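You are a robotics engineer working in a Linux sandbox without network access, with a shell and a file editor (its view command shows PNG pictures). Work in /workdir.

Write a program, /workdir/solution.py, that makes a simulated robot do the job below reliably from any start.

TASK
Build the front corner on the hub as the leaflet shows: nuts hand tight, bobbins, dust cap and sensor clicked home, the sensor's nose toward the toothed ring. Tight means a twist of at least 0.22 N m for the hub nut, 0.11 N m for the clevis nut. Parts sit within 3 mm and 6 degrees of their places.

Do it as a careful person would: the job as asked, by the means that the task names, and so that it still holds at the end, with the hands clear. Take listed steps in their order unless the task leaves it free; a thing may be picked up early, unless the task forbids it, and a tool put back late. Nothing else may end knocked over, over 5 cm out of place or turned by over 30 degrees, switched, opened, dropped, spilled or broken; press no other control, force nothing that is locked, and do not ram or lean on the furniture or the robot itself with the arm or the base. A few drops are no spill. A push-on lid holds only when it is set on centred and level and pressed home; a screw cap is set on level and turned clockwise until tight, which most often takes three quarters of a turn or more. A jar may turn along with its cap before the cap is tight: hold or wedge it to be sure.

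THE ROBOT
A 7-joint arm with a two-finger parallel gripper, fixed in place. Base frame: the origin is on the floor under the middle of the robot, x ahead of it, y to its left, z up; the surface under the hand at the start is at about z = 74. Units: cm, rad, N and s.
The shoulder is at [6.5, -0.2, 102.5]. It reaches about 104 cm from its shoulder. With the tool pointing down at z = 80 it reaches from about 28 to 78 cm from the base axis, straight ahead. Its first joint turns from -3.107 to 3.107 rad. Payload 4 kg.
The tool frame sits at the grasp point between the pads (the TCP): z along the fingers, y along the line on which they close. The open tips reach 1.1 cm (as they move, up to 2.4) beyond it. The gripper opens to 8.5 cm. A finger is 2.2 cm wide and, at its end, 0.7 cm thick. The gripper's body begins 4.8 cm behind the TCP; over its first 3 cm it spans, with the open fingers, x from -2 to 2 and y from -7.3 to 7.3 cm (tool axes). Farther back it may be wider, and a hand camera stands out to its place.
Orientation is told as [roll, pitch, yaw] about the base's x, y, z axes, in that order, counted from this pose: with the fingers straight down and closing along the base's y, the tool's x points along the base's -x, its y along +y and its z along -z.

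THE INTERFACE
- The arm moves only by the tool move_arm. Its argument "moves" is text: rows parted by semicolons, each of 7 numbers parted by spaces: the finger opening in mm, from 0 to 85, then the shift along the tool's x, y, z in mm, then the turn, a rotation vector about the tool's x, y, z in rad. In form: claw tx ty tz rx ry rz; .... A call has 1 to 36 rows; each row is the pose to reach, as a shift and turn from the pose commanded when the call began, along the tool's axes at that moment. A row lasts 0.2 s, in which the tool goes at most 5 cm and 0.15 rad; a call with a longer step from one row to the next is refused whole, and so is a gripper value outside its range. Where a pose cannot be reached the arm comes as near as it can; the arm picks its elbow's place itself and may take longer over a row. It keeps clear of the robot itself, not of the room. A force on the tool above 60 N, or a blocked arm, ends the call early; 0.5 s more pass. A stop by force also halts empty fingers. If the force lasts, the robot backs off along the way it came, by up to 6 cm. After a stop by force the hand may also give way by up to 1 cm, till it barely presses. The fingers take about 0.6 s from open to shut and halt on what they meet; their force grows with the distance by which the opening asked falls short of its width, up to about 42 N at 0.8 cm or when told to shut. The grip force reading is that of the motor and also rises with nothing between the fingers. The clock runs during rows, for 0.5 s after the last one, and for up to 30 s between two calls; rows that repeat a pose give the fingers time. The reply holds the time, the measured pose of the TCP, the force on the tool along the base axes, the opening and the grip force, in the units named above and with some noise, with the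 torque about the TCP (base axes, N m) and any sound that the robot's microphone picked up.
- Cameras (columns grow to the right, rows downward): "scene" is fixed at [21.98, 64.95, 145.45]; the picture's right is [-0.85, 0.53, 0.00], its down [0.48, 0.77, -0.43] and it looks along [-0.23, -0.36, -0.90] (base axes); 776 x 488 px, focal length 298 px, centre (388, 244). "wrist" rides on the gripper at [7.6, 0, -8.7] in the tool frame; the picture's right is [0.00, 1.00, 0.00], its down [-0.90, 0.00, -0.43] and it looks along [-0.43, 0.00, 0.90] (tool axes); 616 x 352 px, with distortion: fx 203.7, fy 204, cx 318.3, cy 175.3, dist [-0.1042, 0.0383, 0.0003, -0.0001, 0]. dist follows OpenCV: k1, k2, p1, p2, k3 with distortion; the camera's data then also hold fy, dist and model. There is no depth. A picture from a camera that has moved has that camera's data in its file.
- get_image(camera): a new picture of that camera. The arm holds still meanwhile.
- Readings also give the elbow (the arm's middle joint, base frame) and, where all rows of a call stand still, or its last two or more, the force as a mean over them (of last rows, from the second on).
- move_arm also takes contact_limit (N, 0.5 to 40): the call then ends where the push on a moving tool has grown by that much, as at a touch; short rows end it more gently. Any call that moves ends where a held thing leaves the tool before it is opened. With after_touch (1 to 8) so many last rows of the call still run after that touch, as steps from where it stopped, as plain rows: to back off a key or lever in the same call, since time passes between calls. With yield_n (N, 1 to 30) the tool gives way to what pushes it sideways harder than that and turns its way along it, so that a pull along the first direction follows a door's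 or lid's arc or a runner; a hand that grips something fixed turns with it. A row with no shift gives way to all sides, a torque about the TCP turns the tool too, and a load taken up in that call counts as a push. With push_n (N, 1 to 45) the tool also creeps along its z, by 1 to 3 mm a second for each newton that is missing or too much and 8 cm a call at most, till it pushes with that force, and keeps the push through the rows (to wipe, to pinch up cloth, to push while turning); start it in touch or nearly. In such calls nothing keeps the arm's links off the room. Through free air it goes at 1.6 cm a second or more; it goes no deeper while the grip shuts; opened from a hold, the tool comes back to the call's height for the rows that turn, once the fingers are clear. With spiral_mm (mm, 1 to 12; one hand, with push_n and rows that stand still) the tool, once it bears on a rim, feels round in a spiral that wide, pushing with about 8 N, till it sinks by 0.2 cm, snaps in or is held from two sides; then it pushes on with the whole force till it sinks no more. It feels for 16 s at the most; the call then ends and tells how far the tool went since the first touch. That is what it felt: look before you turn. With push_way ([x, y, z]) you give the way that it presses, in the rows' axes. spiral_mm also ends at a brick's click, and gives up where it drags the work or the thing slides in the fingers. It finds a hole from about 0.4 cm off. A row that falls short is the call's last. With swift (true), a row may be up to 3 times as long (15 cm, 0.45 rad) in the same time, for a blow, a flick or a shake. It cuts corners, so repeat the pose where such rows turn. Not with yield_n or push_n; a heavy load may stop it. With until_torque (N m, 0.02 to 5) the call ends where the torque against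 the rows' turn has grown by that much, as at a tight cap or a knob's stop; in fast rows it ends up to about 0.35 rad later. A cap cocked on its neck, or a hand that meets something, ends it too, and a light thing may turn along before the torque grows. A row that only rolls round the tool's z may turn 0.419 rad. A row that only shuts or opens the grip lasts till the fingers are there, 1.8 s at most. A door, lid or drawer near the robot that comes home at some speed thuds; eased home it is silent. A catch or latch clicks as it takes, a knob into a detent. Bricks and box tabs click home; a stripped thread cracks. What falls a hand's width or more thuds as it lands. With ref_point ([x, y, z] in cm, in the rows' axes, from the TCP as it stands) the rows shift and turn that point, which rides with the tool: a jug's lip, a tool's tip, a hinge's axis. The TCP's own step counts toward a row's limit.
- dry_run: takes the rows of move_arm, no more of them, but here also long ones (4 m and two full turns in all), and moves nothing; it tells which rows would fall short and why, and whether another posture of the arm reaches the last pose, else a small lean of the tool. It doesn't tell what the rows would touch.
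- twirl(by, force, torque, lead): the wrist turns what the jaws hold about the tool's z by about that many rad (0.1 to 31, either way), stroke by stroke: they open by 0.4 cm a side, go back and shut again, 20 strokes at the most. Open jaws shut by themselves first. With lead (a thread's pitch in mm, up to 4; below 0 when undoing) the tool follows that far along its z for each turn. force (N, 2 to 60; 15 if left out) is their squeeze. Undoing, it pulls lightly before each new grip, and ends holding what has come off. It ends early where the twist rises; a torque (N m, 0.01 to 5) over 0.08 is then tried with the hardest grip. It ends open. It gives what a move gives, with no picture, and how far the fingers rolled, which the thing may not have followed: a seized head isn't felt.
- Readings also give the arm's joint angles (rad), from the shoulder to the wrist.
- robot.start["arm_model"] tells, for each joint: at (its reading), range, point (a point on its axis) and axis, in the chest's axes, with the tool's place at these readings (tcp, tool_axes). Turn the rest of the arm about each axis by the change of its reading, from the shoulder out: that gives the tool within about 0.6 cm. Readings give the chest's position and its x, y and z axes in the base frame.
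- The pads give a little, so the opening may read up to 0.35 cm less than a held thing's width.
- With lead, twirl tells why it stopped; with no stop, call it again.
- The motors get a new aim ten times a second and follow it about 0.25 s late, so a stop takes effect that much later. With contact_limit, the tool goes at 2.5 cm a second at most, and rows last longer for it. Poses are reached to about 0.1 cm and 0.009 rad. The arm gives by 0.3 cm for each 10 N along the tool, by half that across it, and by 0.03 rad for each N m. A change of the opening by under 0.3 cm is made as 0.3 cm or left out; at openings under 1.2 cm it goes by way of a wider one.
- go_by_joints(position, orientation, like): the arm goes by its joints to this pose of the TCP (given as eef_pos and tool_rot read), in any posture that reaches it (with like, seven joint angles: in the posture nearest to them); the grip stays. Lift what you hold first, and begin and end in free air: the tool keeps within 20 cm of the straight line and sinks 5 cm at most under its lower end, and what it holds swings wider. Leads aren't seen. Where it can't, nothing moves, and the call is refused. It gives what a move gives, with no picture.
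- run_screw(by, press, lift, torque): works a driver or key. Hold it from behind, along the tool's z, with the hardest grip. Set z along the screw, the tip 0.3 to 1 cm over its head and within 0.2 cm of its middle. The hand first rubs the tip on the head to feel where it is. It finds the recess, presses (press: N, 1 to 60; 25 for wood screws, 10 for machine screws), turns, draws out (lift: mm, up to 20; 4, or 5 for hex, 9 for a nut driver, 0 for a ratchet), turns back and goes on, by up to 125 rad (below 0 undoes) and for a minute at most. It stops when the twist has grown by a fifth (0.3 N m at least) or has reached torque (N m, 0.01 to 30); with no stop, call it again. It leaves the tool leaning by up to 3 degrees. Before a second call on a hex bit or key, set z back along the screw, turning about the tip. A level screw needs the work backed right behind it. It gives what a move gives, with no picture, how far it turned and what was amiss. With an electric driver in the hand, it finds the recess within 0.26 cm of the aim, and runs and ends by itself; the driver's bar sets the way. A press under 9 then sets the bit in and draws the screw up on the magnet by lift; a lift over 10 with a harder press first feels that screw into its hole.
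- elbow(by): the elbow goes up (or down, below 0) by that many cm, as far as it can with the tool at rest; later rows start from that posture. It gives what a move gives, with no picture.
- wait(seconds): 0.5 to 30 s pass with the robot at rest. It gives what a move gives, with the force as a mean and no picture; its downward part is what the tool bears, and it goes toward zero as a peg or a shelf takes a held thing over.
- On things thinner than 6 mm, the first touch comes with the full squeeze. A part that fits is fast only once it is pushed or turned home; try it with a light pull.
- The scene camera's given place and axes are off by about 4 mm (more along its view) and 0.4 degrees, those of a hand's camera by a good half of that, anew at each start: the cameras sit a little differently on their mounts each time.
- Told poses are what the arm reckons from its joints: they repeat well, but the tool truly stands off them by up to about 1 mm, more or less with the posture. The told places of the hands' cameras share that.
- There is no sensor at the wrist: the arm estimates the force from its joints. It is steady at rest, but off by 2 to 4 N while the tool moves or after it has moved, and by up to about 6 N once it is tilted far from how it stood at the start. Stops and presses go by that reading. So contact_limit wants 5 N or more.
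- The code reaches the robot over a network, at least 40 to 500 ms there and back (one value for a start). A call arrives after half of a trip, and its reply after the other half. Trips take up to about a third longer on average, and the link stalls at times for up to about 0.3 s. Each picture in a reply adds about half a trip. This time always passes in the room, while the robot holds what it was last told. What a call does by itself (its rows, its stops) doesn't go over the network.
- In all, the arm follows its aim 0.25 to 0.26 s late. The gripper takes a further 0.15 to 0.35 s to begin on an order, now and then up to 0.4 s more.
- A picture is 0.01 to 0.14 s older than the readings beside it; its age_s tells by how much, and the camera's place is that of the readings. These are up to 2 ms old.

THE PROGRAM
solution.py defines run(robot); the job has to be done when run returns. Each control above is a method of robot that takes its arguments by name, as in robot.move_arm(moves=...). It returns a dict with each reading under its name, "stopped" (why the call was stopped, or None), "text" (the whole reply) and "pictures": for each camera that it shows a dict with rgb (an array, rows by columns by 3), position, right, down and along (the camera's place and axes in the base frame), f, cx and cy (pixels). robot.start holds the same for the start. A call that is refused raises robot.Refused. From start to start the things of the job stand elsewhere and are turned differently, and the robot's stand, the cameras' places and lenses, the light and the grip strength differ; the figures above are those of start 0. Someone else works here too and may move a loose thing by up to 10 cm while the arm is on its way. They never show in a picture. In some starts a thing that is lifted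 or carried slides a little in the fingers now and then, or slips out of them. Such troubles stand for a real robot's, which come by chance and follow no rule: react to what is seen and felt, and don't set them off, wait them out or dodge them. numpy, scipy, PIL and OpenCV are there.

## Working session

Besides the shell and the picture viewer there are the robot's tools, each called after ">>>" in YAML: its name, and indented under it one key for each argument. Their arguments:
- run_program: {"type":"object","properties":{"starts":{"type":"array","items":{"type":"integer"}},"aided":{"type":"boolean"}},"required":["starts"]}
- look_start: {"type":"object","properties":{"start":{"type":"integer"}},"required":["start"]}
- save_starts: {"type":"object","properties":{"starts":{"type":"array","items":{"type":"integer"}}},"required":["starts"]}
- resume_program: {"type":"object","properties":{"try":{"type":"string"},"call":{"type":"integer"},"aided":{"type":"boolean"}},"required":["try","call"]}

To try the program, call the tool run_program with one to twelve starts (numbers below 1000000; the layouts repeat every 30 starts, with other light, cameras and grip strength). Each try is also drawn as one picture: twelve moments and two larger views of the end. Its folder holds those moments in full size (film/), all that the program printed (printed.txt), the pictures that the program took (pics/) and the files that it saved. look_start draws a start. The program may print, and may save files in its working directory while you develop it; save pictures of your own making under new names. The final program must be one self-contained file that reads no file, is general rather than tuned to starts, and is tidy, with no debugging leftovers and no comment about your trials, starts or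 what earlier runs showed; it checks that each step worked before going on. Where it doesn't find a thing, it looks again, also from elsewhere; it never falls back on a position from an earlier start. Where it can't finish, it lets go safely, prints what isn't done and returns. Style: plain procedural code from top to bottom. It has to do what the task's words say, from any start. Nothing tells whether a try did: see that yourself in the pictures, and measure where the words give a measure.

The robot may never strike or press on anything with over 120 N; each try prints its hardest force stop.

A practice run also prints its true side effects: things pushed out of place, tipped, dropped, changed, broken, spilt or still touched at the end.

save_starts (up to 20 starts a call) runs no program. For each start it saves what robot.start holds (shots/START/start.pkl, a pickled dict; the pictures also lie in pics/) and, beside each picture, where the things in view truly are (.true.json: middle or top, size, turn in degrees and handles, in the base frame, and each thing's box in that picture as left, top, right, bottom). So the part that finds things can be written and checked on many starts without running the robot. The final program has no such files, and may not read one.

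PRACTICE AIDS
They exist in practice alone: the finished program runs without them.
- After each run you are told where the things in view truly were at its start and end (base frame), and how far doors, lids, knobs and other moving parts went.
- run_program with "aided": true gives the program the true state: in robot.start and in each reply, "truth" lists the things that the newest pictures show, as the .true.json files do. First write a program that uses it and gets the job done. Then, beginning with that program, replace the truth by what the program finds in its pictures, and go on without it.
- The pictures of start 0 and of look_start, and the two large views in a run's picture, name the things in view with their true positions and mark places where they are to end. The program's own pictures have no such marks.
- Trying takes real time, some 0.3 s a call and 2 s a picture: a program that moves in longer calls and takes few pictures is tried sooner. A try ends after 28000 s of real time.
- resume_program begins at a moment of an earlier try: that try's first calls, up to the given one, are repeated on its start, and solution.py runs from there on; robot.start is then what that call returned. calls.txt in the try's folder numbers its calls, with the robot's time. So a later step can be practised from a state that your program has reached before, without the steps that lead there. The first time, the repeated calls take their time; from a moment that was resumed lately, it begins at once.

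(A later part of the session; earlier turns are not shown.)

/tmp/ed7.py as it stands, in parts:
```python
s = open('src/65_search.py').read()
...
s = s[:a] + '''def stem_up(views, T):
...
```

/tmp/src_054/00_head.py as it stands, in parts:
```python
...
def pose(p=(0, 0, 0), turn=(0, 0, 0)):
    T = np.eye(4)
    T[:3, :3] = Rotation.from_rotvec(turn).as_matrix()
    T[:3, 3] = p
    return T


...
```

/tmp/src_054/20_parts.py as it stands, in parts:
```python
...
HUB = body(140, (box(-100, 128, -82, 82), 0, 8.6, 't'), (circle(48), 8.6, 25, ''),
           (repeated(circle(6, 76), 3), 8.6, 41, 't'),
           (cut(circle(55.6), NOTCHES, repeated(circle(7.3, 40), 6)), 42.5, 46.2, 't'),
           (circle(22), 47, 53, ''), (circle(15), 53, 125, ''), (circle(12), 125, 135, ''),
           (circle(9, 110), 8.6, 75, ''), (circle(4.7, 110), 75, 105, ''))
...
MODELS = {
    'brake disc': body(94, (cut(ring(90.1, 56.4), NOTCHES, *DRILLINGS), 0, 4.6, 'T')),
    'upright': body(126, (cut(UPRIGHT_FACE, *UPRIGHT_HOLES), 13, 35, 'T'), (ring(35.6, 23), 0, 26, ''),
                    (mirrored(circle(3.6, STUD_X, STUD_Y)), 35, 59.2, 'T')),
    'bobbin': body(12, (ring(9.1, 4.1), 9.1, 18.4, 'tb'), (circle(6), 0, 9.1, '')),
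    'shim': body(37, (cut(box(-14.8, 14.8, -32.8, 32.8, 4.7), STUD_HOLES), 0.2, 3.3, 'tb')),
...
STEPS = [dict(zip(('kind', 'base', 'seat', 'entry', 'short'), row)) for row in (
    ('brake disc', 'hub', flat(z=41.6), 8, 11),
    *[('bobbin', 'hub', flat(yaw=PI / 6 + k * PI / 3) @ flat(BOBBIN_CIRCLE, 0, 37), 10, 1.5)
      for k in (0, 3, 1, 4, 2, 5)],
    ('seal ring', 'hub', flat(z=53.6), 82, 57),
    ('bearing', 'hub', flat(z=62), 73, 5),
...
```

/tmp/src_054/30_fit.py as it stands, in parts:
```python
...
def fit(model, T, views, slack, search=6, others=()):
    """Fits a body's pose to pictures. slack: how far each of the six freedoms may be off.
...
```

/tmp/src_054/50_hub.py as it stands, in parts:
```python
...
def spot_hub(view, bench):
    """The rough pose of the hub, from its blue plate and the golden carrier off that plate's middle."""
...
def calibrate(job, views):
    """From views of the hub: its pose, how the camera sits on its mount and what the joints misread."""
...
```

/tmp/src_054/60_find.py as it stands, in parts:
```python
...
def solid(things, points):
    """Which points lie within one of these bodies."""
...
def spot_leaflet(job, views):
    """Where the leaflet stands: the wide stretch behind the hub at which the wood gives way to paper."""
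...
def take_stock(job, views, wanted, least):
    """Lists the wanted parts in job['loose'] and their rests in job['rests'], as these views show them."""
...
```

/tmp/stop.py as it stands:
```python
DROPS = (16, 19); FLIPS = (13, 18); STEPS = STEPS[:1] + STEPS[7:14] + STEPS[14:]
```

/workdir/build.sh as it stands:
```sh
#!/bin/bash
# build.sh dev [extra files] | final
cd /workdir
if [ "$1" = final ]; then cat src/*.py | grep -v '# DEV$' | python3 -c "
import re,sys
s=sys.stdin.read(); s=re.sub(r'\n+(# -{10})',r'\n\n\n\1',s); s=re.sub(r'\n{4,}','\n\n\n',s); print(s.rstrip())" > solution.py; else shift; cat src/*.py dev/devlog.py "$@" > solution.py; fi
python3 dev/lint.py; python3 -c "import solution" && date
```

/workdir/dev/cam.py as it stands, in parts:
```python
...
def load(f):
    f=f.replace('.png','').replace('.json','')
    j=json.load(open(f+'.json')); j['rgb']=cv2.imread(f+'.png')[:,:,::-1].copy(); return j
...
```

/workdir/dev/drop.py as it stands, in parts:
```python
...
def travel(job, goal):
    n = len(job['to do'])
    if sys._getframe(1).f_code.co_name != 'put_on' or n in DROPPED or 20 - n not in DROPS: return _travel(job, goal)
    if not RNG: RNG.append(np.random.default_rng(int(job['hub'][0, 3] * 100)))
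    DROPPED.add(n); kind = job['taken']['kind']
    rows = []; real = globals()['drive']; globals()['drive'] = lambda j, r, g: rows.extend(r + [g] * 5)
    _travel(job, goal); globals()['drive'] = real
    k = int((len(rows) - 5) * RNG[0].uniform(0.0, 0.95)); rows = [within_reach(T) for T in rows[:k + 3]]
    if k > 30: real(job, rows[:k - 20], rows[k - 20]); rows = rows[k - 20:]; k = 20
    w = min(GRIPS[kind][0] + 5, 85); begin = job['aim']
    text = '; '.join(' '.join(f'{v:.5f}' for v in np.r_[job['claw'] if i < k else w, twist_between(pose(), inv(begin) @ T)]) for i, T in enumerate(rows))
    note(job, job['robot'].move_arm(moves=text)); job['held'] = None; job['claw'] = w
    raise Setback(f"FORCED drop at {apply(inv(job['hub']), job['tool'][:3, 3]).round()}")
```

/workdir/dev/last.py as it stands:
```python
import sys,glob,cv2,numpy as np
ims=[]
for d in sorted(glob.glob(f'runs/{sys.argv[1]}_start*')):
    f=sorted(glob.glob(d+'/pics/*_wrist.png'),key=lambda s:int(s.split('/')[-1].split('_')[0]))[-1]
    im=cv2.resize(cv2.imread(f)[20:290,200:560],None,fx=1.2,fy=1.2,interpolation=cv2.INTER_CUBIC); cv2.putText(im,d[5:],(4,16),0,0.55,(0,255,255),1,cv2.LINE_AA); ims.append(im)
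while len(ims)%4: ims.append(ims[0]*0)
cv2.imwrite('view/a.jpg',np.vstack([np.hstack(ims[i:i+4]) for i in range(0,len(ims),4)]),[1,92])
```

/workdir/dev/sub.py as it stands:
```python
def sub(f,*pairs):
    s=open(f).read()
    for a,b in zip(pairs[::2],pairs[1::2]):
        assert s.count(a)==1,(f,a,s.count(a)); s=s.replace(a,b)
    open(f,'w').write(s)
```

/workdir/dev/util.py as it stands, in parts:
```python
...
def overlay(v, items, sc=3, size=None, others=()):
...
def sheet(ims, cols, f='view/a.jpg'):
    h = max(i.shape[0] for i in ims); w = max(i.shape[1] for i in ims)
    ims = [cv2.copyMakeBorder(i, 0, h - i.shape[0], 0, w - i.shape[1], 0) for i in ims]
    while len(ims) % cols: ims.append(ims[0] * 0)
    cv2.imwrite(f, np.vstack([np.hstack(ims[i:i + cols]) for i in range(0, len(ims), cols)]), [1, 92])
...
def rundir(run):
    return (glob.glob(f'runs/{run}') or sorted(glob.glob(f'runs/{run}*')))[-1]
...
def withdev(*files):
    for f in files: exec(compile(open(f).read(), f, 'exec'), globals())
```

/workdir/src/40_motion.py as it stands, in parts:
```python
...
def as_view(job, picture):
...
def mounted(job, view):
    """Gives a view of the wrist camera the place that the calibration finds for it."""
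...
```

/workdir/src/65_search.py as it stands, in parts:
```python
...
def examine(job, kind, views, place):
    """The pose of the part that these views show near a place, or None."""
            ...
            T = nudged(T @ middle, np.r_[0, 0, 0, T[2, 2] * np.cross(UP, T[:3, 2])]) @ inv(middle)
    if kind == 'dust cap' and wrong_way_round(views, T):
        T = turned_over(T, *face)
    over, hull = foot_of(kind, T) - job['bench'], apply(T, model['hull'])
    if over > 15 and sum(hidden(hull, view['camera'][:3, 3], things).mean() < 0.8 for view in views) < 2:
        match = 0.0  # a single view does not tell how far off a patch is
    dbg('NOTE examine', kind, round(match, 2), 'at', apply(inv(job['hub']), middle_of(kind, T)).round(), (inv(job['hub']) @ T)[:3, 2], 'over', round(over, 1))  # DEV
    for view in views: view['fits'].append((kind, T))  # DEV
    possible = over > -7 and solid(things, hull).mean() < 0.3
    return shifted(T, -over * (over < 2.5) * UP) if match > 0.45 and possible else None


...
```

View /workdir/view/a.jpg

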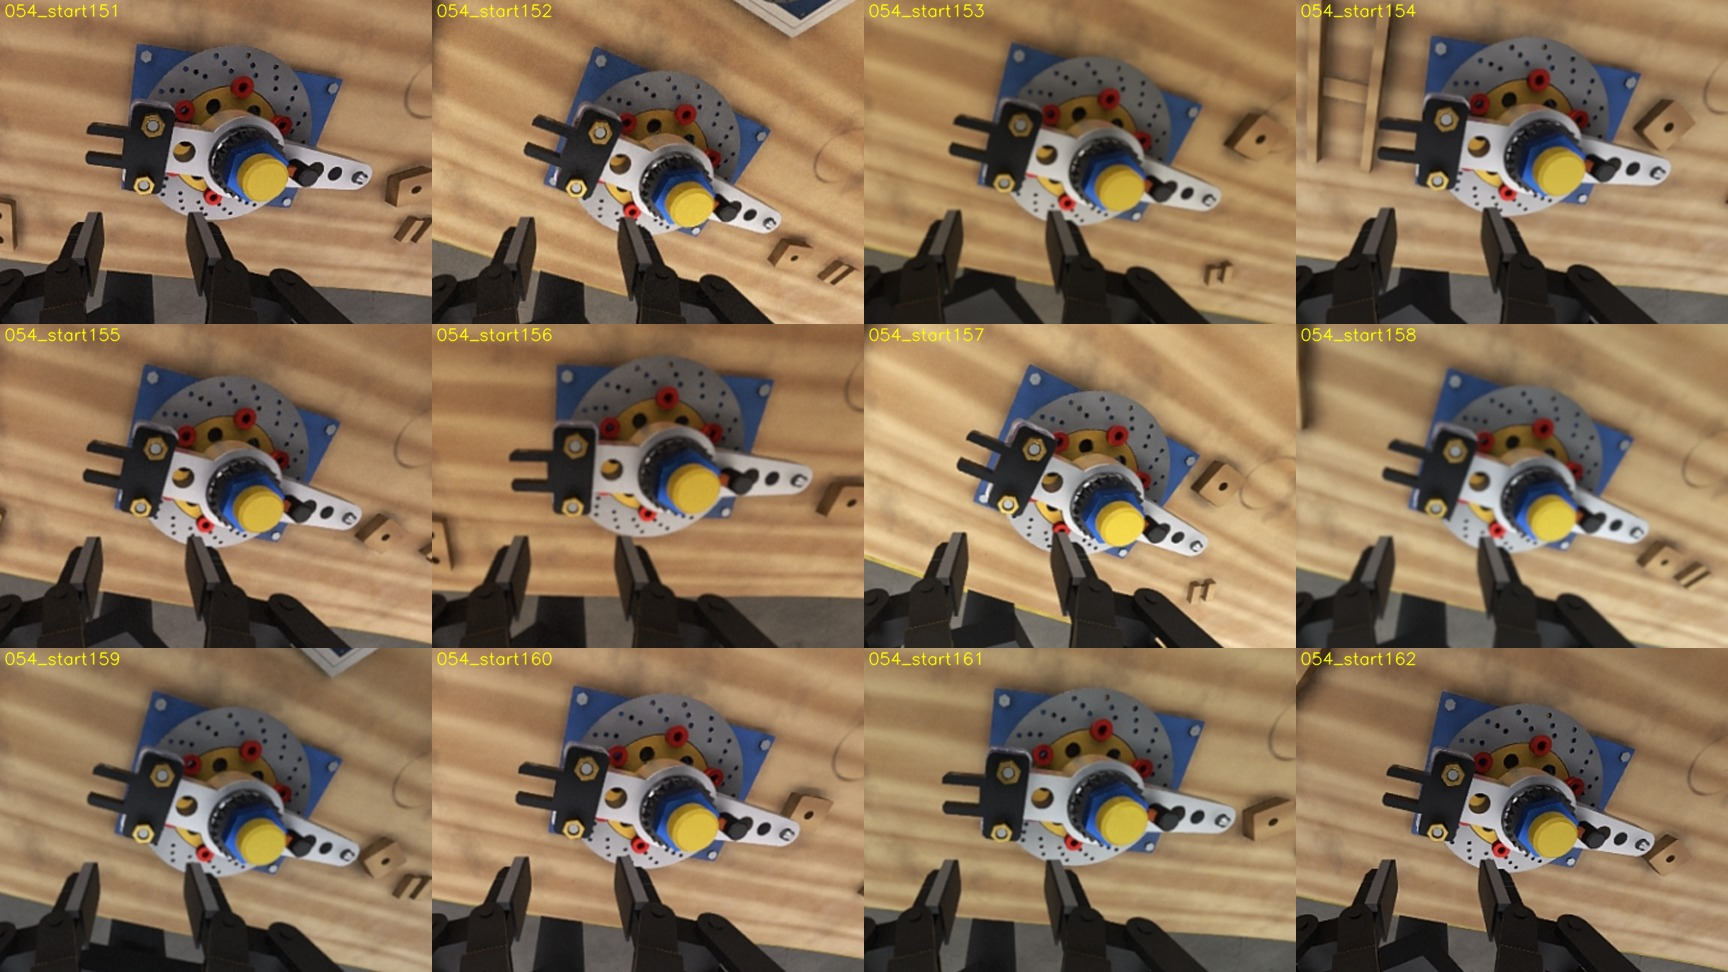

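```bash
cd /workdir && cmp solution.py /tmp/solution_054.py && echo same
```

```text
same
```

>>> run_program:
  starts: [163,164,165,166,167,168,169,170,171,172,173,174]

```text
start 163: the program ran to its end; ended at 1276 s after 447 calls; force stops 0; side effects: none; picture: runs/055_start163/film.png
truly, at the start (base frame, cm): floating brake disc middle [22.1, 69.1, 75.8], turned -45.0 degrees; seal ring middle [24.9, 52.2, 74.4], turned -49.0 degrees; wheel bearing middle [18.6, 42.9, 74.6], turned -41.0 degrees; bearing spacer middle [45.7, 55.8, 74.7], turned -105.0 degrees; front upright middle [56.0, 34.5, 76.9], turned -51.0 degrees; wheel bearing middle [25.7, 33.2, 74.6], turned -112.0 degrees; toothed speed ring middle [36.3, 26.2, 74.5], turned -20.0 degrees; camber shim middle [61.0, 13.1, 75.3], turned 74.0 degrees; ball joint clevis middle [71.5, 24.1, 74.6], turned -159.0 degrees; drive bobbin middle [-0.6, 60.8, 75.4], turned -45.0 degrees; drive bobbin middle [2.3, 57.8, 75.4], turned -45.0 degrees; drive bobbin middle [5.3, 54.9, 75.4], turned -45.0 degrees; drive bobbin middle [2.3, 63.8, 75.4], turned -45.0 degrees; drive bobbin middle [5.3, 60.8, 75.4], turned -45.0 degrees; drive bobbin middle [8.3, 57.9, 75.4], turned -45.0 degrees; hub nut middle [49.3, 14.4, 74.6], turned 169.0 degrees
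truly, at the end (base frame, cm): floating brake disc middle [37.5, 44.6, 78.4], turned 15.0 degrees; wheel bearing middle [37.5, 44.6, 83.5], turned -87.0 degrees; front upright middle [38.4, 43.7, 83.2], turned -45.0 degrees; toothed speed ring middle [37.5, 44.6, 84.7], turned -18.0 degrees; camber shim middle [31.9, 50.3, 83.8], turned 135.0 degrees; ball joint clevis middle [30.7, 51.5, 84.6], turned -45.0 degrees; drive bobbin middle [36.0, 50.0, 78.7], turned -44.0 degrees; drive bobbin middle [32.1, 46.0, 78.7], turned -132.0 degrees; drive bobbin middle [38.9, 39.1, 78.7], turned -60.0 degrees; drive bobbin middle [33.5, 40.6, 78.7], turned -30.0 degrees; drive bobbin middle [42.9, 43.1, 78.7], turned -104.0 degrees; drive bobbin middle [41.4, 48.5, 78.7], turned -30.0 degrees; hub nut middle [37.5, 44.6, 85.9], turned -165.0 degrees; dust cap middle [37.5, 44.6, 87.2], turned 5.0 degrees; speed sensor middle [40.4, 41.7, 84.3], turned -44.0 degrees; clevis nut middle [33.5, 51.9, 85.7], turned 4.0 degrees
Setback: the clevis slipped out of the fingers.
Setback: the fingers did not close well on the clevis.
All parts are fitted.

start 164: the program ran to its end; ended at 1366 s after 414 calls; force stops 0; side effects: none; picture: runs/055_start164/film.png
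truly, at the start (base frame, cm): floating brake disc middle [22.8, 58.3, 75.8], turned -37.0 degrees; seal ring middle [18.9, 40.7, 74.4], turned -43.0 degrees; wheel bearing middle [21.0, 30.6, 74.6], turned 127.0 degrees; bearing spacer middle [57.2, 24.0, 74.7], turned 55.0 degrees; front upright middle [79.3, 10.9, 76.9], turned -44.0 degrees; wheel bearing middle [34.3, 46.3, 74.6], turned 124.0 degrees; toothed speed ring middle [42.6, 13.7, 74.5], turned -84.0 degrees; camber shim middle [64.8, 12.8, 75.3], turned 30.0 degrees; ball joint clevis middle [77.4, -4.4, 74.6], turned -119.0 degrees; drive bobbin middle [1.5, 50.9, 75.4], turned -37.0 degrees; drive bobbin middle [4.9, 48.4, 75.4], turned -37.0 degrees; drive bobbin middle [8.3, 45.8, 75.4], turned -37.0 degrees; drive bobbin middle [4.1, 54.2, 75.4], turned -37.0 degrees; drive bobbin middle [7.4, 51.7, 75.4], turned -37.0 degrees; drive bobbin middle [10.8, 49.2, 75.4], turned -37.0 degrees; hub nut middle [50.3, 4.2, 74.6], turned -59.0 degrees
truly, at the end (base frame, cm): floating brake disc middle [41.0, 34.0, 78.4], turned -105.0 degrees; front upright middle [41.9, 33.1, 83.2], turned -45.0 degrees; wheel bearing middle [41.0, 34.0, 83.5], turned 49.0 degrees; toothed speed ring middle [41.0, 33.9, 84.7], turned -78.0 degrees; camber shim middle [35.5, 39.6, 83.8], turned 135.0 degrees; ball joint clevis middle [34.3, 40.8, 84.6], turned -45.0 degrees; drive bobbin middle [37.0, 30.0, 78.7], turned -127.0 degrees; drive bobbin middle [42.5, 28.5, 78.7], turned -37.0 degrees; drive bobbin middle [39.6, 39.4, 78.7], turned -67.0 degrees; drive bobbin middle [35.6, 35.4, 78.7], turned -65.0 degrees; drive bobbin middle [46.4, 32.5, 78.7], turned -68.0 degrees; drive bobbin middle [45.0,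 37.9, 78.7], turned -37.0 degrees; hub nut middle [41.0, 33.9, 85.9], turned -45.0 degrees; dust cap middle [41.0, 33.9, 87.2], turned 132.0 degrees; speed sensor middle [44.0, 31.0, 84.3], turned -44.0 degrees; clevis nut middle [37.0, 41.2, 85.7], turned -56.0 degrees
All parts are fitted.

start 165: the program ran to its end; ended at 1387 s after 429 calls; force stops 0; side effects: none; picture: runs/055_start165/film.png
truly, at the start (base frame, cm): floating brake disc middle [16.1, 73.8, 75.8], turned -54.0 degrees; seal ring middle [10.2, 52.6, 74.4], turned -21.0 degrees; wheel bearing middle [48.1, 55.1, 74.6], turned -172.0 degrees; bearing spacer middle [26.2, 34.0, 74.7], turned -62.0 degrees; front upright middle [66.1, 23.4, 76.9], turned 142.0 degrees; wheel bearing middle [17.1, 42.4, 74.6], turned 65.0 degrees; toothed speed ring middle [32.7, 26.8, 74.5], turned -36.0 degrees; camber shim middle [52.6, 18.8, 75.3], turned 15.0 degrees; ball joint clevis middle [65.9, 2.4, 74.6], turned 113.0 degrees; drive bobbin middle [1.4, 59.7, 75.4], turned -47.0 degrees; drive bobbin middle [1.6, 65.6, 75.4], turned -47.0 degrees; drive bobbin middle [4.4, 62.5, 75.4], turned -47.0 degrees; hub nut middle [41.4, 23.2, 74.6], turned 38.0 degrees; dust cap middle [41.7, 32.9, 74.7], turned -45.0 degrees; speed sensor middle [49.8, 34.3, 76.3], turned -23.0 degrees; clevis nut middle [60.0, 8.9, 74.5], turned -20.0 degrees
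truly, at the end (base frame, cm): floating brake disc middle [34.0, 48.1, 78.4], turned 15.0 degrees; wheel bearing middle [33.9, 48.1, 83.5], turned 159.0 degrees; front upright middle [34.9, 47.2, 83.2], turned -45.0 degrees; toothed speed ring middle [33.9, 48.1, 84.7], turned -33.0 degrees; camber shim middle [28.3, 53.7, 83.8], turned 135.0 degrees; ball joint clevis middle [27.1, 54.9, 84.6], turned -44.0 degrees; drive bobbin middle [32.5, 53.5, 78.7], turned -77.0 degrees; drive bobbin middle [35.4, 42.7, 78.7], turned -47.0 degrees; drive bobbin middle [39.3, 46.6, 78.7], turned -106.0 degrees; drive bobbin middle [28.5, 49.5, 78.7], turned -122.0 degrees; drive bobbin middle [37.9, 52.1, 78.7], turned -77.0 degrees; drive bobbin middle [30.0, 44.1, 78.7], turned -32.0 degrees; hub nut middle [33.9, 48.1, 85.9], turned 15.0 degrees; dust cap middle [33.9, 48.1, 87.2], turned 46.0 degrees; speed sensor middle [36.9, 45.1, 84.3], turned -44.0 degrees; clevis nut middle [29.8, 55.3, 85.7], turned -56.0 degrees
All parts are fitted.

start 166: the program ran to its end; ended at 1263 s after 699 calls; force stops 0; side effects: none; picture: runs/055_start166/film.png
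truly, at the start (base frame, cm): floating brake disc middle [11.7, 68.1, 75.8], turned -47.0 degrees; seal ring middle [11.6, 45.2, 74.4], turned -11.0 degrees; wheel bearing middle [19.0, 54.3, 74.6], turned -112.0 degrees; bearing spacer middle [24.0, 60.9, 74.7], turned -27.0 degrees; front upright middle [56.7, 27.5, 76.9], turned 114.0 degrees; wheel bearing middle [20.4, 29.8, 74.6], turned -27.0 degrees; toothed speed ring middle [25.3, 23.5, 74.5], turned -45.0 degrees; camber shim middle [53.8, 13.2, 75.3], turned 39.0 degrees; ball joint clevis middle [60.8, 0.1, 74.6], turned -97.0 degrees; drive bobbin middle [-4.3, 53.1, 75.4], turned -49.0 degrees; drive bobbin middle [-1.6, 50.0, 75.4], turned -49.0 degrees; drive bobbin middle [1.2, 46.8, 75.4], turned -49.0 degrees; drive bobbin middle [-1.2, 55.9, 75.4], turned -49.0 degrees; drive bobbin middle [1.6, 52.7, 75.4], turned -49.0 degrees; drive bobbin middle [4.3, 49.6, 75.4], turned -49.0 degrees; hub nut middle [38.7, 16.4, 74.6], turned -44.0 degrees
truly, at the end (base frame, cm): floating brake disc middle [30.4, 44.6, 78.4], turned 15.0 degrees; seal ring middle [11.6, 45.2, 74.4], turned -11.0 degrees; wheel bearing middle [19.0, 54.3, 74.6], turned -112.0 degrees; bearing spacer middle [24.0, 60.9, 74.7], turned -27.0 degrees; front upright middle [56.7, 27.5, 76.9], turned 114.0 degrees; wheel bearing middle [20.4, 29.8, 74.6], turned -27.0 degrees; toothed speed ring middle [25.3, 23.5, 74.5], turned -45.0 degrees; camber shim middle [53.8, 13.2, 75.3], turned 39.0 degrees; ball joint clevis middle [60.8, 0.1, 74.6], turned -97.0 degrees; drive bobbin middle [-4.4, 53.1, 75.4], turned -54.0 degrees; drive bobbin middle [28.9, 50.0, 78.7], turned -32.0 degrees; drive bobbin middle [26.4,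 40.6, 78.7], turned -64.0 degrees; drive bobbin middle [35.8, 43.1, 78.7], turned 95.0 degrees; drive bobbin middle [34.4, 48.5, 78.7], turned -42.0 degrees; drive bobbin middle [25.0, 46.0, 78.7], turned -126.0 degrees; hub nut middle [38.7, 16.4, 74.6], turned -44.0 degrees
Setback: the bobbin cannot be fitted the way it is held.
Setback: the bobbin slipped out of the fingers.
Setback: no bobbin is to be seen.
Setback: no bobbin is to be seen.
Setback: no bobbin is to be seen.
Setback: no bobbin is to be seen.
Setback: no bobbin is to be seen.
Setback: no bobbin is to be seen.
Setback: no bobbin is to be seen.
Setback: no bobbin is to be seen.
Stopped: there were too many setbacks in one step.
Not fitted: bobbin, seal ring, bearing, spacer, upright, bearing, toothed ring, hub nut, dust cap, sensor, shim, clevis, clevis nut, clevis nut.

start 167: the program ran to its end; ended at 1249 s after 452 calls; force stops 0; side effects: none; picture: runs/055_start167/film.png
truly, at the start (base frame, cm): floating brake disc middle [25.4, 53.7, 75.8], turned -31.0 degrees; seal ring middle [15.4, 34.0, 74.4], turned -36.0 degrees; wheel bearing middle [22.6, 28.8, 74.6], turned -169.0 degrees; bearing spacer middle [58.4, 37.4, 74.7], turned -91.0 degrees; front upright middle [74.3, 24.9, 76.9], turned -23.0 degrees; wheel bearing middle [47.8, 44.9, 74.6], turned 44.0 degrees; toothed speed ring middle [38.5, 15.2, 74.5], turned -54.0 degrees; camber shim middle [59.0, 24.3, 75.3], turned 49.0 degrees; ball joint clevis middle [47.8, 4.2, 74.6], turned 54.0 degrees; drive bobbin middle [0.1, 49.4, 75.4], turned -38.0 degrees; drive bobbin middle [3.4, 46.9, 75.4], turned -38.0 degrees; drive bobbin middle [6.7, 44.3, 75.4], turned -38.0 degrees; drive bobbin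 middle [2.6, 52.7, 75.4], turned -38.0 degrees; drive bobbin middle [6.0, 50.2, 75.4], turned -38.0 degrees; drive bobbin middle [9.3, 47.6, 75.4], turned -38.0 degrees; hub nut middle [44.2, 11.0, 74.6], turned -45.0 degrees
truly, at the end (base frame, cm): floating brake disc middle [37.5, 37.5, 78.4], turned -45.0 degrees; front upright middle [38.4, 36.6, 83.2], turned -45.0 degrees; wheel bearing middle [37.5, 37.5, 83.5], turned 59.0 degrees; toothed speed ring middle [37.5, 37.5, 84.7], turned -17.0 degrees; ball joint clevis middle [30.7, 44.2, 84.6], turned -45.0 degrees; drive bobbin middle [38.9, 32.1, 78.7], turned -53.0 degrees; drive bobbin middle [36.0, 42.9, 78.7], turned -68.0 degrees; drive bobbin middle [33.5, 33.5, 78.7], turned -68.0 degrees; drive bobbin middle [42.9, 36.0, 78.7], turned -68.0 degrees; drive bobbin middle [32.1, 38.9, 78.7], turned -68.0 degrees; drive bobbin middle [41.4, 41.4, 78.7], turned -38.0 degrees; hub nut middle [37.5, 37.5, 85.9], turned 15.0 degrees; dust cap middle [37.5, 37.5, 87.2], turned -17.0 degrees; speed sensor middle [40.5, 34.5, 84.3], turned -45.0 degrees; clevis nut middle [30.3, 41.6, 85.7], turned -56.0 degrees; clevis nut middle [33.4, 44.7, 85.7], turned 64.0 degrees
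Setback: the sensor does not sit on its seat.
All parts are fitted.

start 168: the program ran to its end; ended at 1486 s after 505 calls; force stops 0; side effects: none; picture: runs/055_start168/film.png
truly, at the start (base frame, cm): floating brake disc middle [21.3, 61.7, 75.8], turned -42.0 degrees; seal ring middle [18.4, 43.0, 74.4], turned 145.0 degrees; wheel bearing middle [23.6, 50.4, 74.6], turned -36.0 degrees; bearing spacer middle [43.8, 3.9, 74.7], turned -130.0 degrees; front upright middle [71.4, 16.4, 76.9], turned -30.0 degrees; wheel bearing middle [30.4, 22.7, 74.6], turned 1.0 degrees; toothed speed ring middle [39.1, 17.1, 74.5], turned -74.0 degrees; camber shim middle [61.5, 9.1, 75.3], turned 37.0 degrees; ball joint clevis middle [67.9, 2.3, 74.6], turned 33.0 degrees; drive bobbin middle [-0.8, 57.5, 75.4], turned -58.0 degrees; drive bobbin middle [1.4, 53.9, 75.4], turned -58.0 degrees; drive bobbin middle [3.6, 50.3, 75.4], turned -58.0 degrees; drive bobbin middle [5.0, 56.1, 75.4], turned -58.0 degrees; drive bobbin middle [7.2, 52.5, 75.4], turned -58.0 degrees; hub nut middle [47.5, 9.5, 74.6], turned -50.0 degrees; dust cap middle [48.5, 22.1, 74.7], turned 0.0 degrees
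truly, at the end (base frame, cm): floating brake disc middle [37.5, 37.5, 78.4], turned -45.0 degrees; wheel bearing middle [37.5, 37.5, 83.5], turned -4.0 degrees; front upright middle [38.4, 36.6, 83.2], turned -45.0 degrees; toothed speed ring middle [37.5, 37.5, 84.7], turned -77.0 degrees; camber shim middle [31.9, 43.1, 83.8], turned 135.0 degrees; ball joint clevis middle [30.8, 44.3, 84.6], turned -45.0 degrees; drive bobbin middle [38.9, 32.1, 78.7], turned -155.0 degrees; drive bobbin middle [41.4, 41.4, 78.7], turned -103.0 degrees; drive bobbin middle [36.0, 42.9, 78.7], turned -58.0 degrees; drive bobbin middle [33.5, 33.5, 78.7], turned -28.0 degrees; drive bobbin middle [42.9, 36.0, 78.7], turned -119.0 degrees; drive bobbin middle [32.1, 38.9, 78.7], turned -73.0 degrees; hub nut middle [37.5, 37.5, 85.9], turned -45.0 degrees; dust cap middle [37.5, 37.5, 87.2], turned -15.0 degrees; speed sensor middle [40.5, 34.5, 84.3], turned -45.0 degrees; clevis nut middle [33.4, 44.7, 85.7], turned 3.0 degrees
Setback: the bobbin slipped out of the fingers.
Setback: the fingers did not close well on the bearing.
Setback: the hub nut slipped out of the fingers.
All parts are fitted.

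start 169: the program ran to its end; ended at 1312 s after 419 calls; force stops 0; side effects: none; picture: runs/055_start169/film.png
truly, at the start (base frame, cm): floating brake disc middle [17.9, 71.8, 75.8], turned -41.0 degrees; seal ring middle [17.1, 48.5, 74.4], turned -73.0 degrees; wheel bearing middle [28.0, 60.5, 74.6], turned 11.0 degrees; bearing spacer middle [22.3, 39.1, 74.7], turned 26.0 degrees; front upright middle [60.8, 26.9, 76.9], turned -49.0 degrees; wheel bearing middle [27.4, 31.5, 74.6], turned -173.0 degrees; toothed speed ring middle [34.7, 26.3, 74.5], turned -41.0 degrees; camber shim middle [60.5, 12.6, 75.3], turned 50.0 degrees; ball joint clevis middle [71.1, 32.9, 74.6], turned 175.0 degrees; drive bobbin middle [4.7, 60.0, 75.4], turned -45.0 degrees; drive bobbin middle [7.6, 57.1, 75.4], turned -45.0 degrees; drive bobbin middle [10.6, 54.1, 75.4], turned -45.0 degrees; drive bobbin middle [7.6, 63.0, 75.4], turned -45.0 degrees; drive bobbin middle [10.6, 60.0, 75.4], turned -45.0 degrees; drive bobbin middle [13.6, 57.1, 75.4], turned -45.0 degrees; hub nut middle [42.2, 17.0, 74.6], turned -55.0 degrees
truly, at the end (base frame, cm): floating brake disc middle [37.5, 44.6, 78.4], turned 15.0 degrees; wheel bearing middle [37.4, 44.6, 83.5], turned -34.0 degrees; front upright middle [38.3, 43.7, 83.2], turned -45.0 degrees; toothed speed ring middle [37.4, 44.5, 84.7], turned -32.0 degrees; ball joint clevis middle [30.6, 51.4, 84.6], turned -45.0 degrees; drive bobbin middle [32.1, 46.0, 78.7], turned -117.0 degrees; drive bobbin middle [38.9, 39.1, 78.7], turned -45.0 degrees; drive bobbin middle [33.5, 40.6, 78.7], turned -74.0 degrees; drive bobbin middle [42.9, 43.1, 78.7], turned -120.0 degrees; drive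 bobbin middle [36.0, 50.0, 78.7], turned -45.0 degrees; drive bobbin middle [41.4, 48.5, 78.7], turned -90.0 degrees; hub nut middle [37.5, 44.6, 85.9], turned -91.0 degrees; dust cap middle [37.5, 44.6, 87.2], turned -6.0 degrees; speed sensor middle [40.4, 41.7, 84.3], turned -46.0 degrees; clevis nut middle [33.3, 51.8, 85.7], turned -174.0 degrees; clevis nut middle [30.2, 48.7, 85.7], turned -57.0 degrees
All parts are fitted.

start 170: the program ran to its end; ended at 1357 s after 453 calls; force stops 0; side effects: none; picture: runs/055_start170/film.png
truly, at the start (base frame, cm): floating brake disc middle [15.4, 63.0, 75.8], turned -44.0 degrees; seal ring middle [10.6, 40.8, 74.4], turned -24.0 degrees; wheel bearing middle [18.0, 35.6, 74.6], turned -50.0 degrees; bearing spacer middle [29.5, 52.3, 74.7], turned 95.0 degrees; front upright middle [63.6, 22.8, 76.9], turned 159.0 degrees; wheel bearing middle [28.2, 31.2, 74.6], turned 178.0 degrees; toothed speed ring middle [32.4, 19.9, 74.5], turned -29.0 degrees; camber shim middle [62.2, 6.7, 75.3], turned 34.0 degrees; ball joint clevis middle [50.4, 5.1, 74.6], turned -58.0 degrees; drive bobbin middle [-1.0, 54.7, 75.4], turned -48.0 degrees; drive bobbin middle [1.8, 51.6, 75.4], turned -48.0 degrees; drive bobbin middle [4.6, 48.4, 75.4], turned -48.0 degrees; drive bobbin middle [2.1, 57.5, 75.4], turned -48.0 degrees; drive bobbin middle [4.9, 54.4, 75.4], turned -48.0 degrees; drive bobbin middle [7.7, 51.2, 75.4], turned -48.0 degrees; hub nut middle [41.0, 11.8, 74.6], turned 140.0 degrees
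truly, at the end (base frame, cm): floating brake disc middle [37.5, 37.5, 78.4], turned 15.0 degrees; wheel bearing middle [37.5, 37.5, 83.5], turned -124.0 degrees; front upright middle [38.4, 36.6, 83.1], turned -45.0 degrees; toothed speed ring middle [37.5, 37.5, 84.7], turned -33.0 degrees; ball joint clevis middle [30.8, 44.3, 84.6], turned -45.0 degrees; drive bobbin middle [36.0, 42.9, 78.7], turned -72.0 degrees; drive bobbin middle [38.9, 32.1, 78.7], turned -47.0 degrees; drive bobbin middle [42.9, 36.0, 78.7], turned -124.0 degrees; drive bobbin middle [32.1, 38.9, 78.7], turned -124.0 degrees; drive bobbin middle [41.4, 41.4, 78.7], turned -93.0 degrees; drive bobbin middle [33.5, 33.5, 78.7], turned -17.0 degrees; hub nut middle [37.5, 37.5, 85.9], turned 115.0 degrees; dust cap middle [37.5, 37.5, 87.2], turned -6.0 degrees; speed sensor middle [40.5, 34.6, 84.3], turned -45.0 degrees; clevis nut middle [33.5, 44.8, 85.7], turned -55.0 degrees; clevis nut middle [30.3, 41.7, 85.7], turned 65.0 degrees
Setback: the bearing is not where it was seen.
Setback: the upright slipped out of the fingers.
All parts are fitted.

start 171: the program ran to its end; ended at 1318 s after 429 calls; force stops 0; side effects: none; picture: runs/055_start171/film.png
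truly, at the start (base frame, cm): floating brake disc middle [25.6, 69.7, 75.8], turned -17.0 degrees; seal ring middle [21.9, 49.5, 74.4], turned -45.0 degrees; wheel bearing middle [43.4, 63.1, 74.6], turned -24.0 degrees; bearing spacer middle [28.9, 43.5, 74.7], turned 174.0 degrees; front upright middle [69.1, 32.2, 76.9], turned -70.0 degrees; wheel bearing middle [17.2, 44.2, 74.6], turned 129.0 degrees; toothed speed ring middle [39.5, 30.0, 74.5], turned -60.0 degrees; camber shim middle [66.7, 14.3, 75.3], turned 26.0 degrees; ball joint clevis middle [74.2, 9.0, 74.6], turned -142.0 degrees; drive bobbin middle [4.8, 58.7, 75.4], turned -30.0 degrees; drive bobbin middle [8.5, 56.6, 75.4], turned -30.0 degrees; drive bobbin middle [12.1, 54.4, 75.4], turned -30.0 degrees; drive bobbin middle [7.0, 62.3, 75.4], turned -30.0 degrees; drive bobbin middle [10.6, 60.2, 75.4], turned -30.0 degrees; drive bobbin middle [14.2, 58.1, 75.4], turned -30.0 degrees; hub nut middle [51.1, 16.9, 74.6], turned 142.0 degrees
truly, at the end (base frame, cm): floating brake disc middle [44.6, 44.6, 78.4], turned 75.0 degrees; wheel bearing middle [44.6, 44.6, 83.5], turned -57.0 degrees; front upright middle [45.5, 43.7, 83.1], turned -45.0 degrees; toothed speed ring middle [44.5, 44.5, 84.7], turned -48.0 degrees; ball joint clevis middle [37.8, 51.4, 84.6], turned -45.0 degrees; drive bobbin middle [40.6, 40.6, 78.7], turned -84.0 degrees; drive bobbin middle [46.0, 39.1, 78.7], turned -30.0 degrees; drive bobbin middle [43.1, 50.0, 78.7], turned -75.0 degrees; drive bobbin middle [48.5, 48.5, 78.7], turned -31.0 degrees; drive bobbin middle [49.9, 43.1, 78.7], turned -121.0 degrees; drive bobbin middle [39.1, 46.0, 78.7], turned -61.0 degrees; hub nut middle [44.5, 44.6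, 85.9], turned 135.0 degrees; dust cap middle [44.5, 44.6, 87.2], turned -66.0 degrees; speed sensor middle [47.5, 41.7, 84.3], turned -44.0 degrees; clevis nut middle [37.4, 48.7, 85.7], turned 62.0 degrees; clevis nut middle [40.5, 51.8, 85.7], turned -57.0 degrees
Setback: the clevis nut has slid in the fingers.
All parts are fitted.

start 172: the program ran to its end; ended at 1248 s after 457 calls; force stops 0; side effects: none; picture: runs/055_start172/film.png
truly, at the start (base frame, cm): floating brake disc middle [27.6, 64.3, 75.8], turned -38.0 degrees; seal ring middle [23.2, 47.1, 74.4], turned -78.0 degrees; wheel bearing middle [14.3, 40.0, 74.6], turned -120.0 degrees; bearing spacer middle [60.0, 42.4, 74.7], turned -140.0 degrees; front upright middle [74.9, 17.9, 76.9], turned -73.0 degrees; wheel bearing middle [26.8, 35.6, 74.6], turned 87.0 degrees; toothed speed ring middle [41.1, 23.2, 74.5], turned -28.0 degrees; camber shim middle [64.9, 9.3, 75.3], turned 69.0 degrees; ball joint clevis middle [53.5, 8.2, 74.6], turned -32.0 degrees; drive bobbin middle [12.9, 52.0, 75.4], turned -52.0 degrees; hub nut middle [46.5, 13.3, 74.6], turned -30.0 degrees; dust cap middle [50.9, 20.3, 74.7], turned -43.0 degrees; speed sensor middle [60.3, 29.9, 76.3], turned -69.0 degrees; clevis nut middle [63.4, 0.8, 74.5], turned -28.0 degrees; clevis nut middle [55.4, -0.7, 74.5], turned -71.0 degrees; sensor rest middle [60.4, 29.5, 74.8], turned -69.0 degrees
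truly, at the end (base frame, cm): floating brake disc middle [41.0, 41.0, 78.4], turned -45.0 degrees; front upright middle [41.9, 40.2, 83.2], turned -45.0 degrees; wheel bearing middle [41.0, 41.0, 83.5], turned 26.0 degrees; toothed speed ring middle [41.0, 41.0, 84.7], turned -33.0 degrees; camber shim middle [35.5, 46.8, 83.8], turned 135.0 degrees; ball joint clevis middle [34.2, 47.9, 84.6], turned -44.0 degrees; drive bobbin middle [42.5, 35.6, 78.7], turned -67.0 degrees; drive bobbin middle [39.6, 46.4, 78.7], turned -67.0 degrees; drive bobbin middle [46.4, 39.6, 78.7], turned -68.0 degrees; drive bobbin middle [45.0, 45.0, 78.7], turned -52.0 degrees; drive bobbin middle [35.6, 42.5, 78.7], turned -82.0 degrees; drive bobbin middle [37.0, 37.1, 78.7], turned -22.0 degrees; hub nut middle [41.0, 41.0, 85.9], turned -45.0 degrees; dust cap middle [41.0, 41.0, 87.2], turned -40.0 degrees; speed sensor middle [44.0, 38.1, 84.3], turned -43.0 degrees; clevis nut middle [36.9, 48.3, 85.7], turned 4.0 degrees
Setback: the clevis nut has slid in the fingers.
Setback: the fingers did not close well on the clevis nut.
All parts are fitted.

start 173: the program ran to its end; ended at 1240 s after 423 calls; force stops 0; side effects: none; picture: runs/055_start173/film.png
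truly, at the start (base frame, cm): floating brake disc middle [57.7, 38.0, 75.8], turned -91.0 degrees; seal ring middle [40.5, 20.0, 74.4], turned -97.0 degrees; wheel bearing middle [52.3, 23.1, 74.6], turned 146.0 degrees; bearing spacer middle [37.7, 6.5, 74.7], turned -180.0 degrees; front upright middle [63.2, -26.4, 76.9], turned -112.0 degrees; wheel bearing middle [65.6, 6.8, 74.6], turned -121.0 degrees; toothed speed ring middle [38.6, -10.7, 74.5], turned -105.0 degrees; camber shim middle [47.2, -30.0, 75.3], turned 17.0 degrees; ball joint clevis middle [45.1, -42.8, 74.6], turned 140.0 degrees; drive bobbin middle [38.0, 45.1, 75.4], turned -89.0 degrees; drive bobbin middle [38.1, 40.9, 75.4], turned -89.0 degrees; drive bobbin middle [38.1, 36.7, 75.4], turned -89.0 degrees; drive bobbin middle [42.2, 45.2, 75.4], turned -89.0 degrees; drive bobbin middle [42.3, 41.0, 75.4], turned -89.0 degrees; drive bobbin middle [42.3, 36.8, 75.4], turned -89.0 degrees; hub nut middle [39.5, -24.8, 74.6], turned -144.0 degrees
truly, at the end (base frame, cm): floating brake disc middle [53.0, 5.0, 78.4], turned -30.0 degrees; front upright middle [53.1, 3.7, 83.1], turned -90.0 degrees; wheel bearing middle [53.0, 5.0, 83.5], turned -137.0 degrees; toothed speed ring middle [53.0, 5.0, 84.7], turned -107.0 degrees; camber shim middle [53.1, 13.0, 83.8], turned 90.0 degrees; ball joint clevis middle [53.1, 14.6, 84.6], turned -90.0 degrees; drive bobbin middle [55.8, 9.8, 78.7], turned -104.0 degrees; drive bobbin middle [47.4, 5.0, 78.7], turned -119.0 degrees; drive bobbin middle [50.2, 0.1, 78.7], turned -73.0 degrees; drive bobbin middle [55.8, 0.1, 78.7], turned -148.0 degrees; drive bobbin middle [50.2, 9.8, 78.7], turned -164.0 degrees; drive bobbin middle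 [58.6, 5.0, 78.7], turned -74.0 degrees; hub nut middle [53.0, 5.0, 85.9], turned -150.0 degrees; dust cap middle [53.0, 5.0, 87.2], turned -85.0 degrees; speed sensor middle [53.1, 0.8, 84.3], turned -90.0 degrees; clevis nut middle [50.9, 13.0, 85.7], turned 80.0 degrees
Setback: the fingers did not close well on the dust cap.
All parts are fitted.

start 174: the program ran to its end; ended at 1242 s after 440 calls; force stops 0; side effects: none; picture: runs/055_start174/film.png
truly, at the start (base frame, cm): floating brake disc middle [20.8, 73.2, 75.8], turned -47.0 degrees; seal ring middle [24.5, 54.1, 74.4], turned -53.0 degrees; wheel bearing middle [38.6, 66.4, 74.6], turned -78.0 degrees; bearing spacer middle [52.1, 55.8, 74.7], turned -99.0 degrees; front upright middle [78.0, 35.2, 76.9], turned -5.0 degrees; wheel bearing middle [30.3, 59.6, 74.6], turned 122.0 degrees; toothed speed ring middle [43.1, 24.9, 74.5], turned 136.0 degrees; camber shim middle [70.6, 20.5, 75.3], turned 40.0 degrees; ball joint clevis middle [75.9, 11.8, 74.6], turned 12.0 degrees; drive bobbin middle [3.9, 62.5, 75.4], turned -52.0 degrees; drive bobbin middle [6.5, 59.2, 75.4], turned -52.0 degrees; drive bobbin middle [9.1, 55.9, 75.4], turned -52.0 degrees; drive bobbin middle [7.2, 65.1, 75.4], turned -52.0 degrees; drive bobbin middle [9.8, 61.8, 75.4], turned -52.0 degrees; drive bobbin middle [12.4, 58.5, 75.4], turned -52.0 degrees; hub nut middle [50.7, 21.2, 74.6], turned -12.0 degrees
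truly, at the end (base frame, cm): floating brake disc middle [41.0, 48.1, 78.4], turned 15.0 degrees; front upright middle [42.0, 47.2, 83.2], turned -45.0 degrees; wheel bearing middle [41.0, 48.1, 83.5], turned 91.0 degrees; toothed speed ring middle [41.0, 48.1, 84.7], turned 131.0 degrees; ball joint clevis middle [34.3, 55.0, 84.6], turned -45.0 degrees; drive bobbin middle [37.0, 44.1, 78.7], turned -67.0 degrees; drive bobbin middle [42.5, 42.7, 78.7], turned -52.0 degrees; drive bobbin middle [39.6, 53.5, 78.7], turned -64.0 degrees; drive bobbin middle [46.4, 46.6, 78.7], turned -142.0 degrees; drive bobbin middle [35.6, 49.5, 78.7], turned -67.0 degrees; drive bobbin middle [45.0, 52.1, 78.7], turned -37.0 degrees; hub nut middle [41.0, 48.1, 85.9], turned 15.0 degrees; dust cap middle [41.0, 48.1, 87.2], turned 18.0 degrees; speed sensor middle [44.0, 45.2, 84.3], turned -44.0 degrees; clevis nut middle [33.9, 52.3, 85.7], turned -57.0 degrees; clevis nut middle [37.0, 55.4, 85.7], turned 64.0 degrees
Setback: the sensor does not sit on its seat.
All parts are fitted.
```

```bash
cd /workdir; python3 - <<'EOF'
import glob,json,numpy as np
fs=sorted(glob.glob('runs/055_start166/pics/*_wrist.json'),key=lambda s:int(s.split('/')[-1].split('_')[0]))
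print(len(fs)); print(open(fs[5]).read()[:600].replace('\n',''))
print(' '.join(f"{f.split('/')[-1][:3]}:{','.join(str(round(x)) for x in json.load(open(f))['position'])}" for f in fs[22:80]))
EOF
```

```text
286
{"position": [31.37, 46.91, 100.52], "right": [0.8791, -0.4767, 0.0061], "down": [-0.4322, -0.7916, 0.432], "along": [-0.201, -0.3823, -0.9019], "f": 203.7, "cx": 318.3, "cy": 175.3, "fy": 204.0, "dist": [-0.1042, 0.0383, 0.0003, -0.0001, 0], "model": "radial", "age_s": 0.088}
082:60,-10,97 085:59,16,92 087:55,5,92 089:61,-5,92 098:47,27,92 105:44,40,92 112:43,45,93 114:48,47,85 116:44,45,91 129:43,45,99 132:4,57,92 138:32,48,93 144:32,48,92 160:32,48,99 162:7,58,92 169:38,55,93 182:38,55,99 184:-4,61,92 194:-20,53,97 196:-3,49,97 198:10,59,97 200:-16,55,92 202:-4,53,93 204:5,59,93 207:8,52,103 209:31,28,103 211:54,5,103 213:68,19,107 215:44,42,107 217:21,65,107 220:12,61,91 222:21,53,91 224:33,55,92 226:14,45,91 228:22,36,91 230:34,36,91 233:35,46,92 235:39,35,91 237:50,31,91 239:31,62,91 241:38,52,99 243:50,50,91 246:1,54,92 252:28,48,93 265:28,48,99 267:14,50,97 269:25,37,97 271:42,36,97 273:-16,55,92 275:-4,53,92 278:5,59,92 280:-2,62,103 282:21,38,103 284:45,15,103 286:58,28,107 288:35,52,107 290:11,75,107 293:12,61,91
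```

```bash
cd /workdir && cat > dev/fin.py <<'EOF'
# helpers for runs of the final build: rebuilds the job from the saved pictures
exec(open('dev/env.py').read())
def picview(run, n, opening=85):
    b=f'{rundir(run)}/pics/{n:03d}_wrist'; p=json.load(open(b+'.json')); p['rgb']=cv2.imread(b+'.png')[:,:,::-1]
    v=as_view({'opening':opening,'effects':np.zeros((6,7))},p); v['fits']=[]; return v
def numbers(run): return sorted(int(f.split('/')[-1].split('_')[0]) for f in glob.glob(rundir(run)+'/pics/*_wrist.json'))
def rebuild(run):
    N=numbers(run)[1:12]; V=[picview(run,n) for n in N]
    job={'mount':pose(),'camera shifts':[np.zeros(3)],'joint errors':np.zeros(7),'fixtures':[],'loose':[],'rests':[],'reply':None}
    globals()['note']=lambda *a:None
    v=mounted(job,V[0]); job['hub']=fit(HUB,spot_hub(v,740.),[v],(10,10,10,0,0,.1),search=6)[0]
    calibrate(job,V[:5]); calibrate(job,V)
    job['fixtures']=[(HUB,job['hub'])]+spot_leaflet(job,V[8:]); take_stock(job,V[5:],[s['kind'] for s in STEPS],0.25)
    return job
EOF
cat > /tmp/q2.py <<'EOF'
exec(open('dev/fin.py').read()); r='055_start166'; job=rebuild(r); withdev('src/65_search.py')
job['loose']=[p for p in job['loose'] if p['kind'] not in ('bobbin','brake disc')]
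ims=[]
for ns in ((200,202,204),(273,275,278)):
    views=[mounted(job,picview(r,n)) for n in ns]
    T=examine(job,'bobbin',views,np.array([-44,531,758.])); print(T is not None, job['bench'])
    ims+=[overlay(v,[(MODELS['bobbin'],v['fits'][-1][1])],6,(330,280)) for v in views]
sheet(ims,3)
EOF
python3 /tmp/q2.py; sed -n '118,175p' runs/055_start166/calls.txt | awk '{printf "%s:%s:%s ", $1,$2,substr($4,1,4)}'
```

```text
      spill 0.0
      edges 0.98
      stem -1.03 [ 27.61 115.65]
NOTE examine bobbin 1.1 at [-306. -186.   14.] [0. 0. 1.] over 4.4
False 740.6126896815642
      spill 0.0
      edges 0.99
      stem -1.01 [ 27.58 117.26]
NOTE examine bobbin 1.12 at [-306. -186.   13.] [0. 0. 1.] over 4.2
False 740.6126896815642
118:248.2:move 119:248.3:get_ 120:250.1:move 121:251.5:move 122:261.1:move 123:262.1:move 124:263.7:move 125:265.9:move 126:267.6:move 127:269.0:move 128:270.2:move 129:272.0:move 130:273.8:move 131:275.2:move 132:276.6:move 133:276.7:get_ 134:279.8:move 135:279.9:get_ 136:281.5:move 137:282.9:move 138:284.4:move 139:286.0:move 140:290.7:move 141:290.8:get_ 142:292.7:move 143:294.1:move 144:295.5:move 145:297.7:move 146:299.1:move 147:300.6:move 148:301.7:move 149:303.5:move 150:305.4:move 151:306.8:move 152:308.2:move 153:308.3:get_ 154:311.9:move 155:312.0:get_ 156:313.6:move 157:315.1:move 158:316.5:move 159:318.1:move 160:319.6:move 161:321.0:move 162:323.2:move 163:326.1:move 164:326.2:get_ 165:328.5:move 166:328.6:get_ 167:330.9:move 168:331.0:get_ 169:335.5:move 170:335.6:get_ 171:337.7:move 172:337.8:get_ 173:339.9:move 174:340.0:get_ 175:345.2:move 
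```

View /workdir/view/a.jpg

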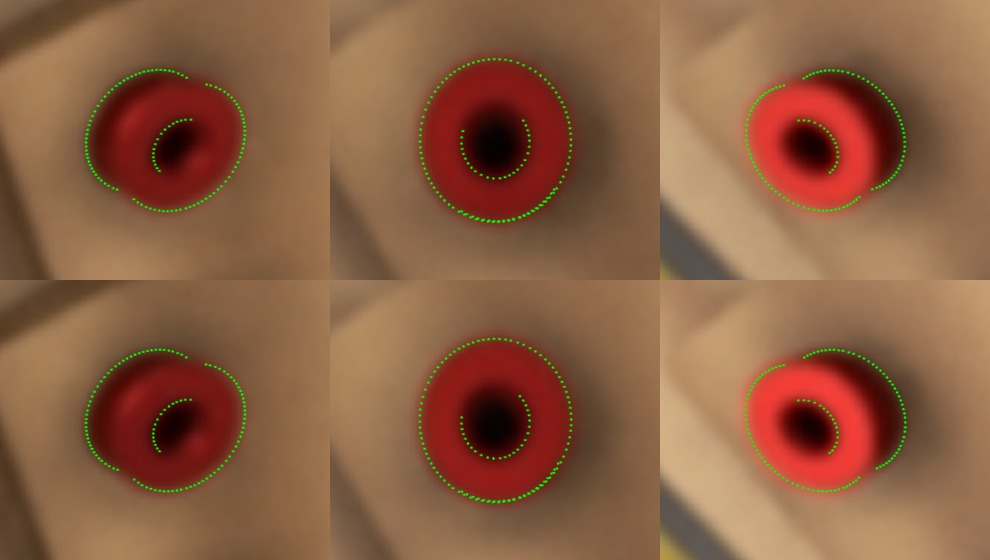

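```bash
cd /workdir && python3 - <<'EOF'
exec(open('dev/sub.py').read())
sub('src/65_search.py',"solid(things, hull).mean() < 0.3","solid(job['fixtures'], hull).mean() < 0.3")
sub('dev/drop.py',"RNG[0].uniform(0.0, 0.95)","RNG[0].uniform(*(DROPS[20 - n] if isinstance(DROPS, dict) else (0.0, 0.95)))")
EOF
python3 /tmp/q2.py | grep -v "^  "
echo "DROPS = {6: (0, 0.12), 7: (0.55, 0.9), 12: (0.55, 0.9), 15: (0, 0.12), 17: (0.55, 0.9)}; STOP = 18" > /tmp/stop.py
bash build.sh dev dev/drop.py /tmp/stop.py
```

```text
NOTE examine bobbin 1.1 at [-306. -186.   14.] [0. 0. 1.] over 4.4
True 740.6126896815642
NOTE examine bobbin 1.12 at [-306. -186.   13.] [0. 0. 1.] over 4.2
True 740.6126896815642
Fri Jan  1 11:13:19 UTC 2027
```

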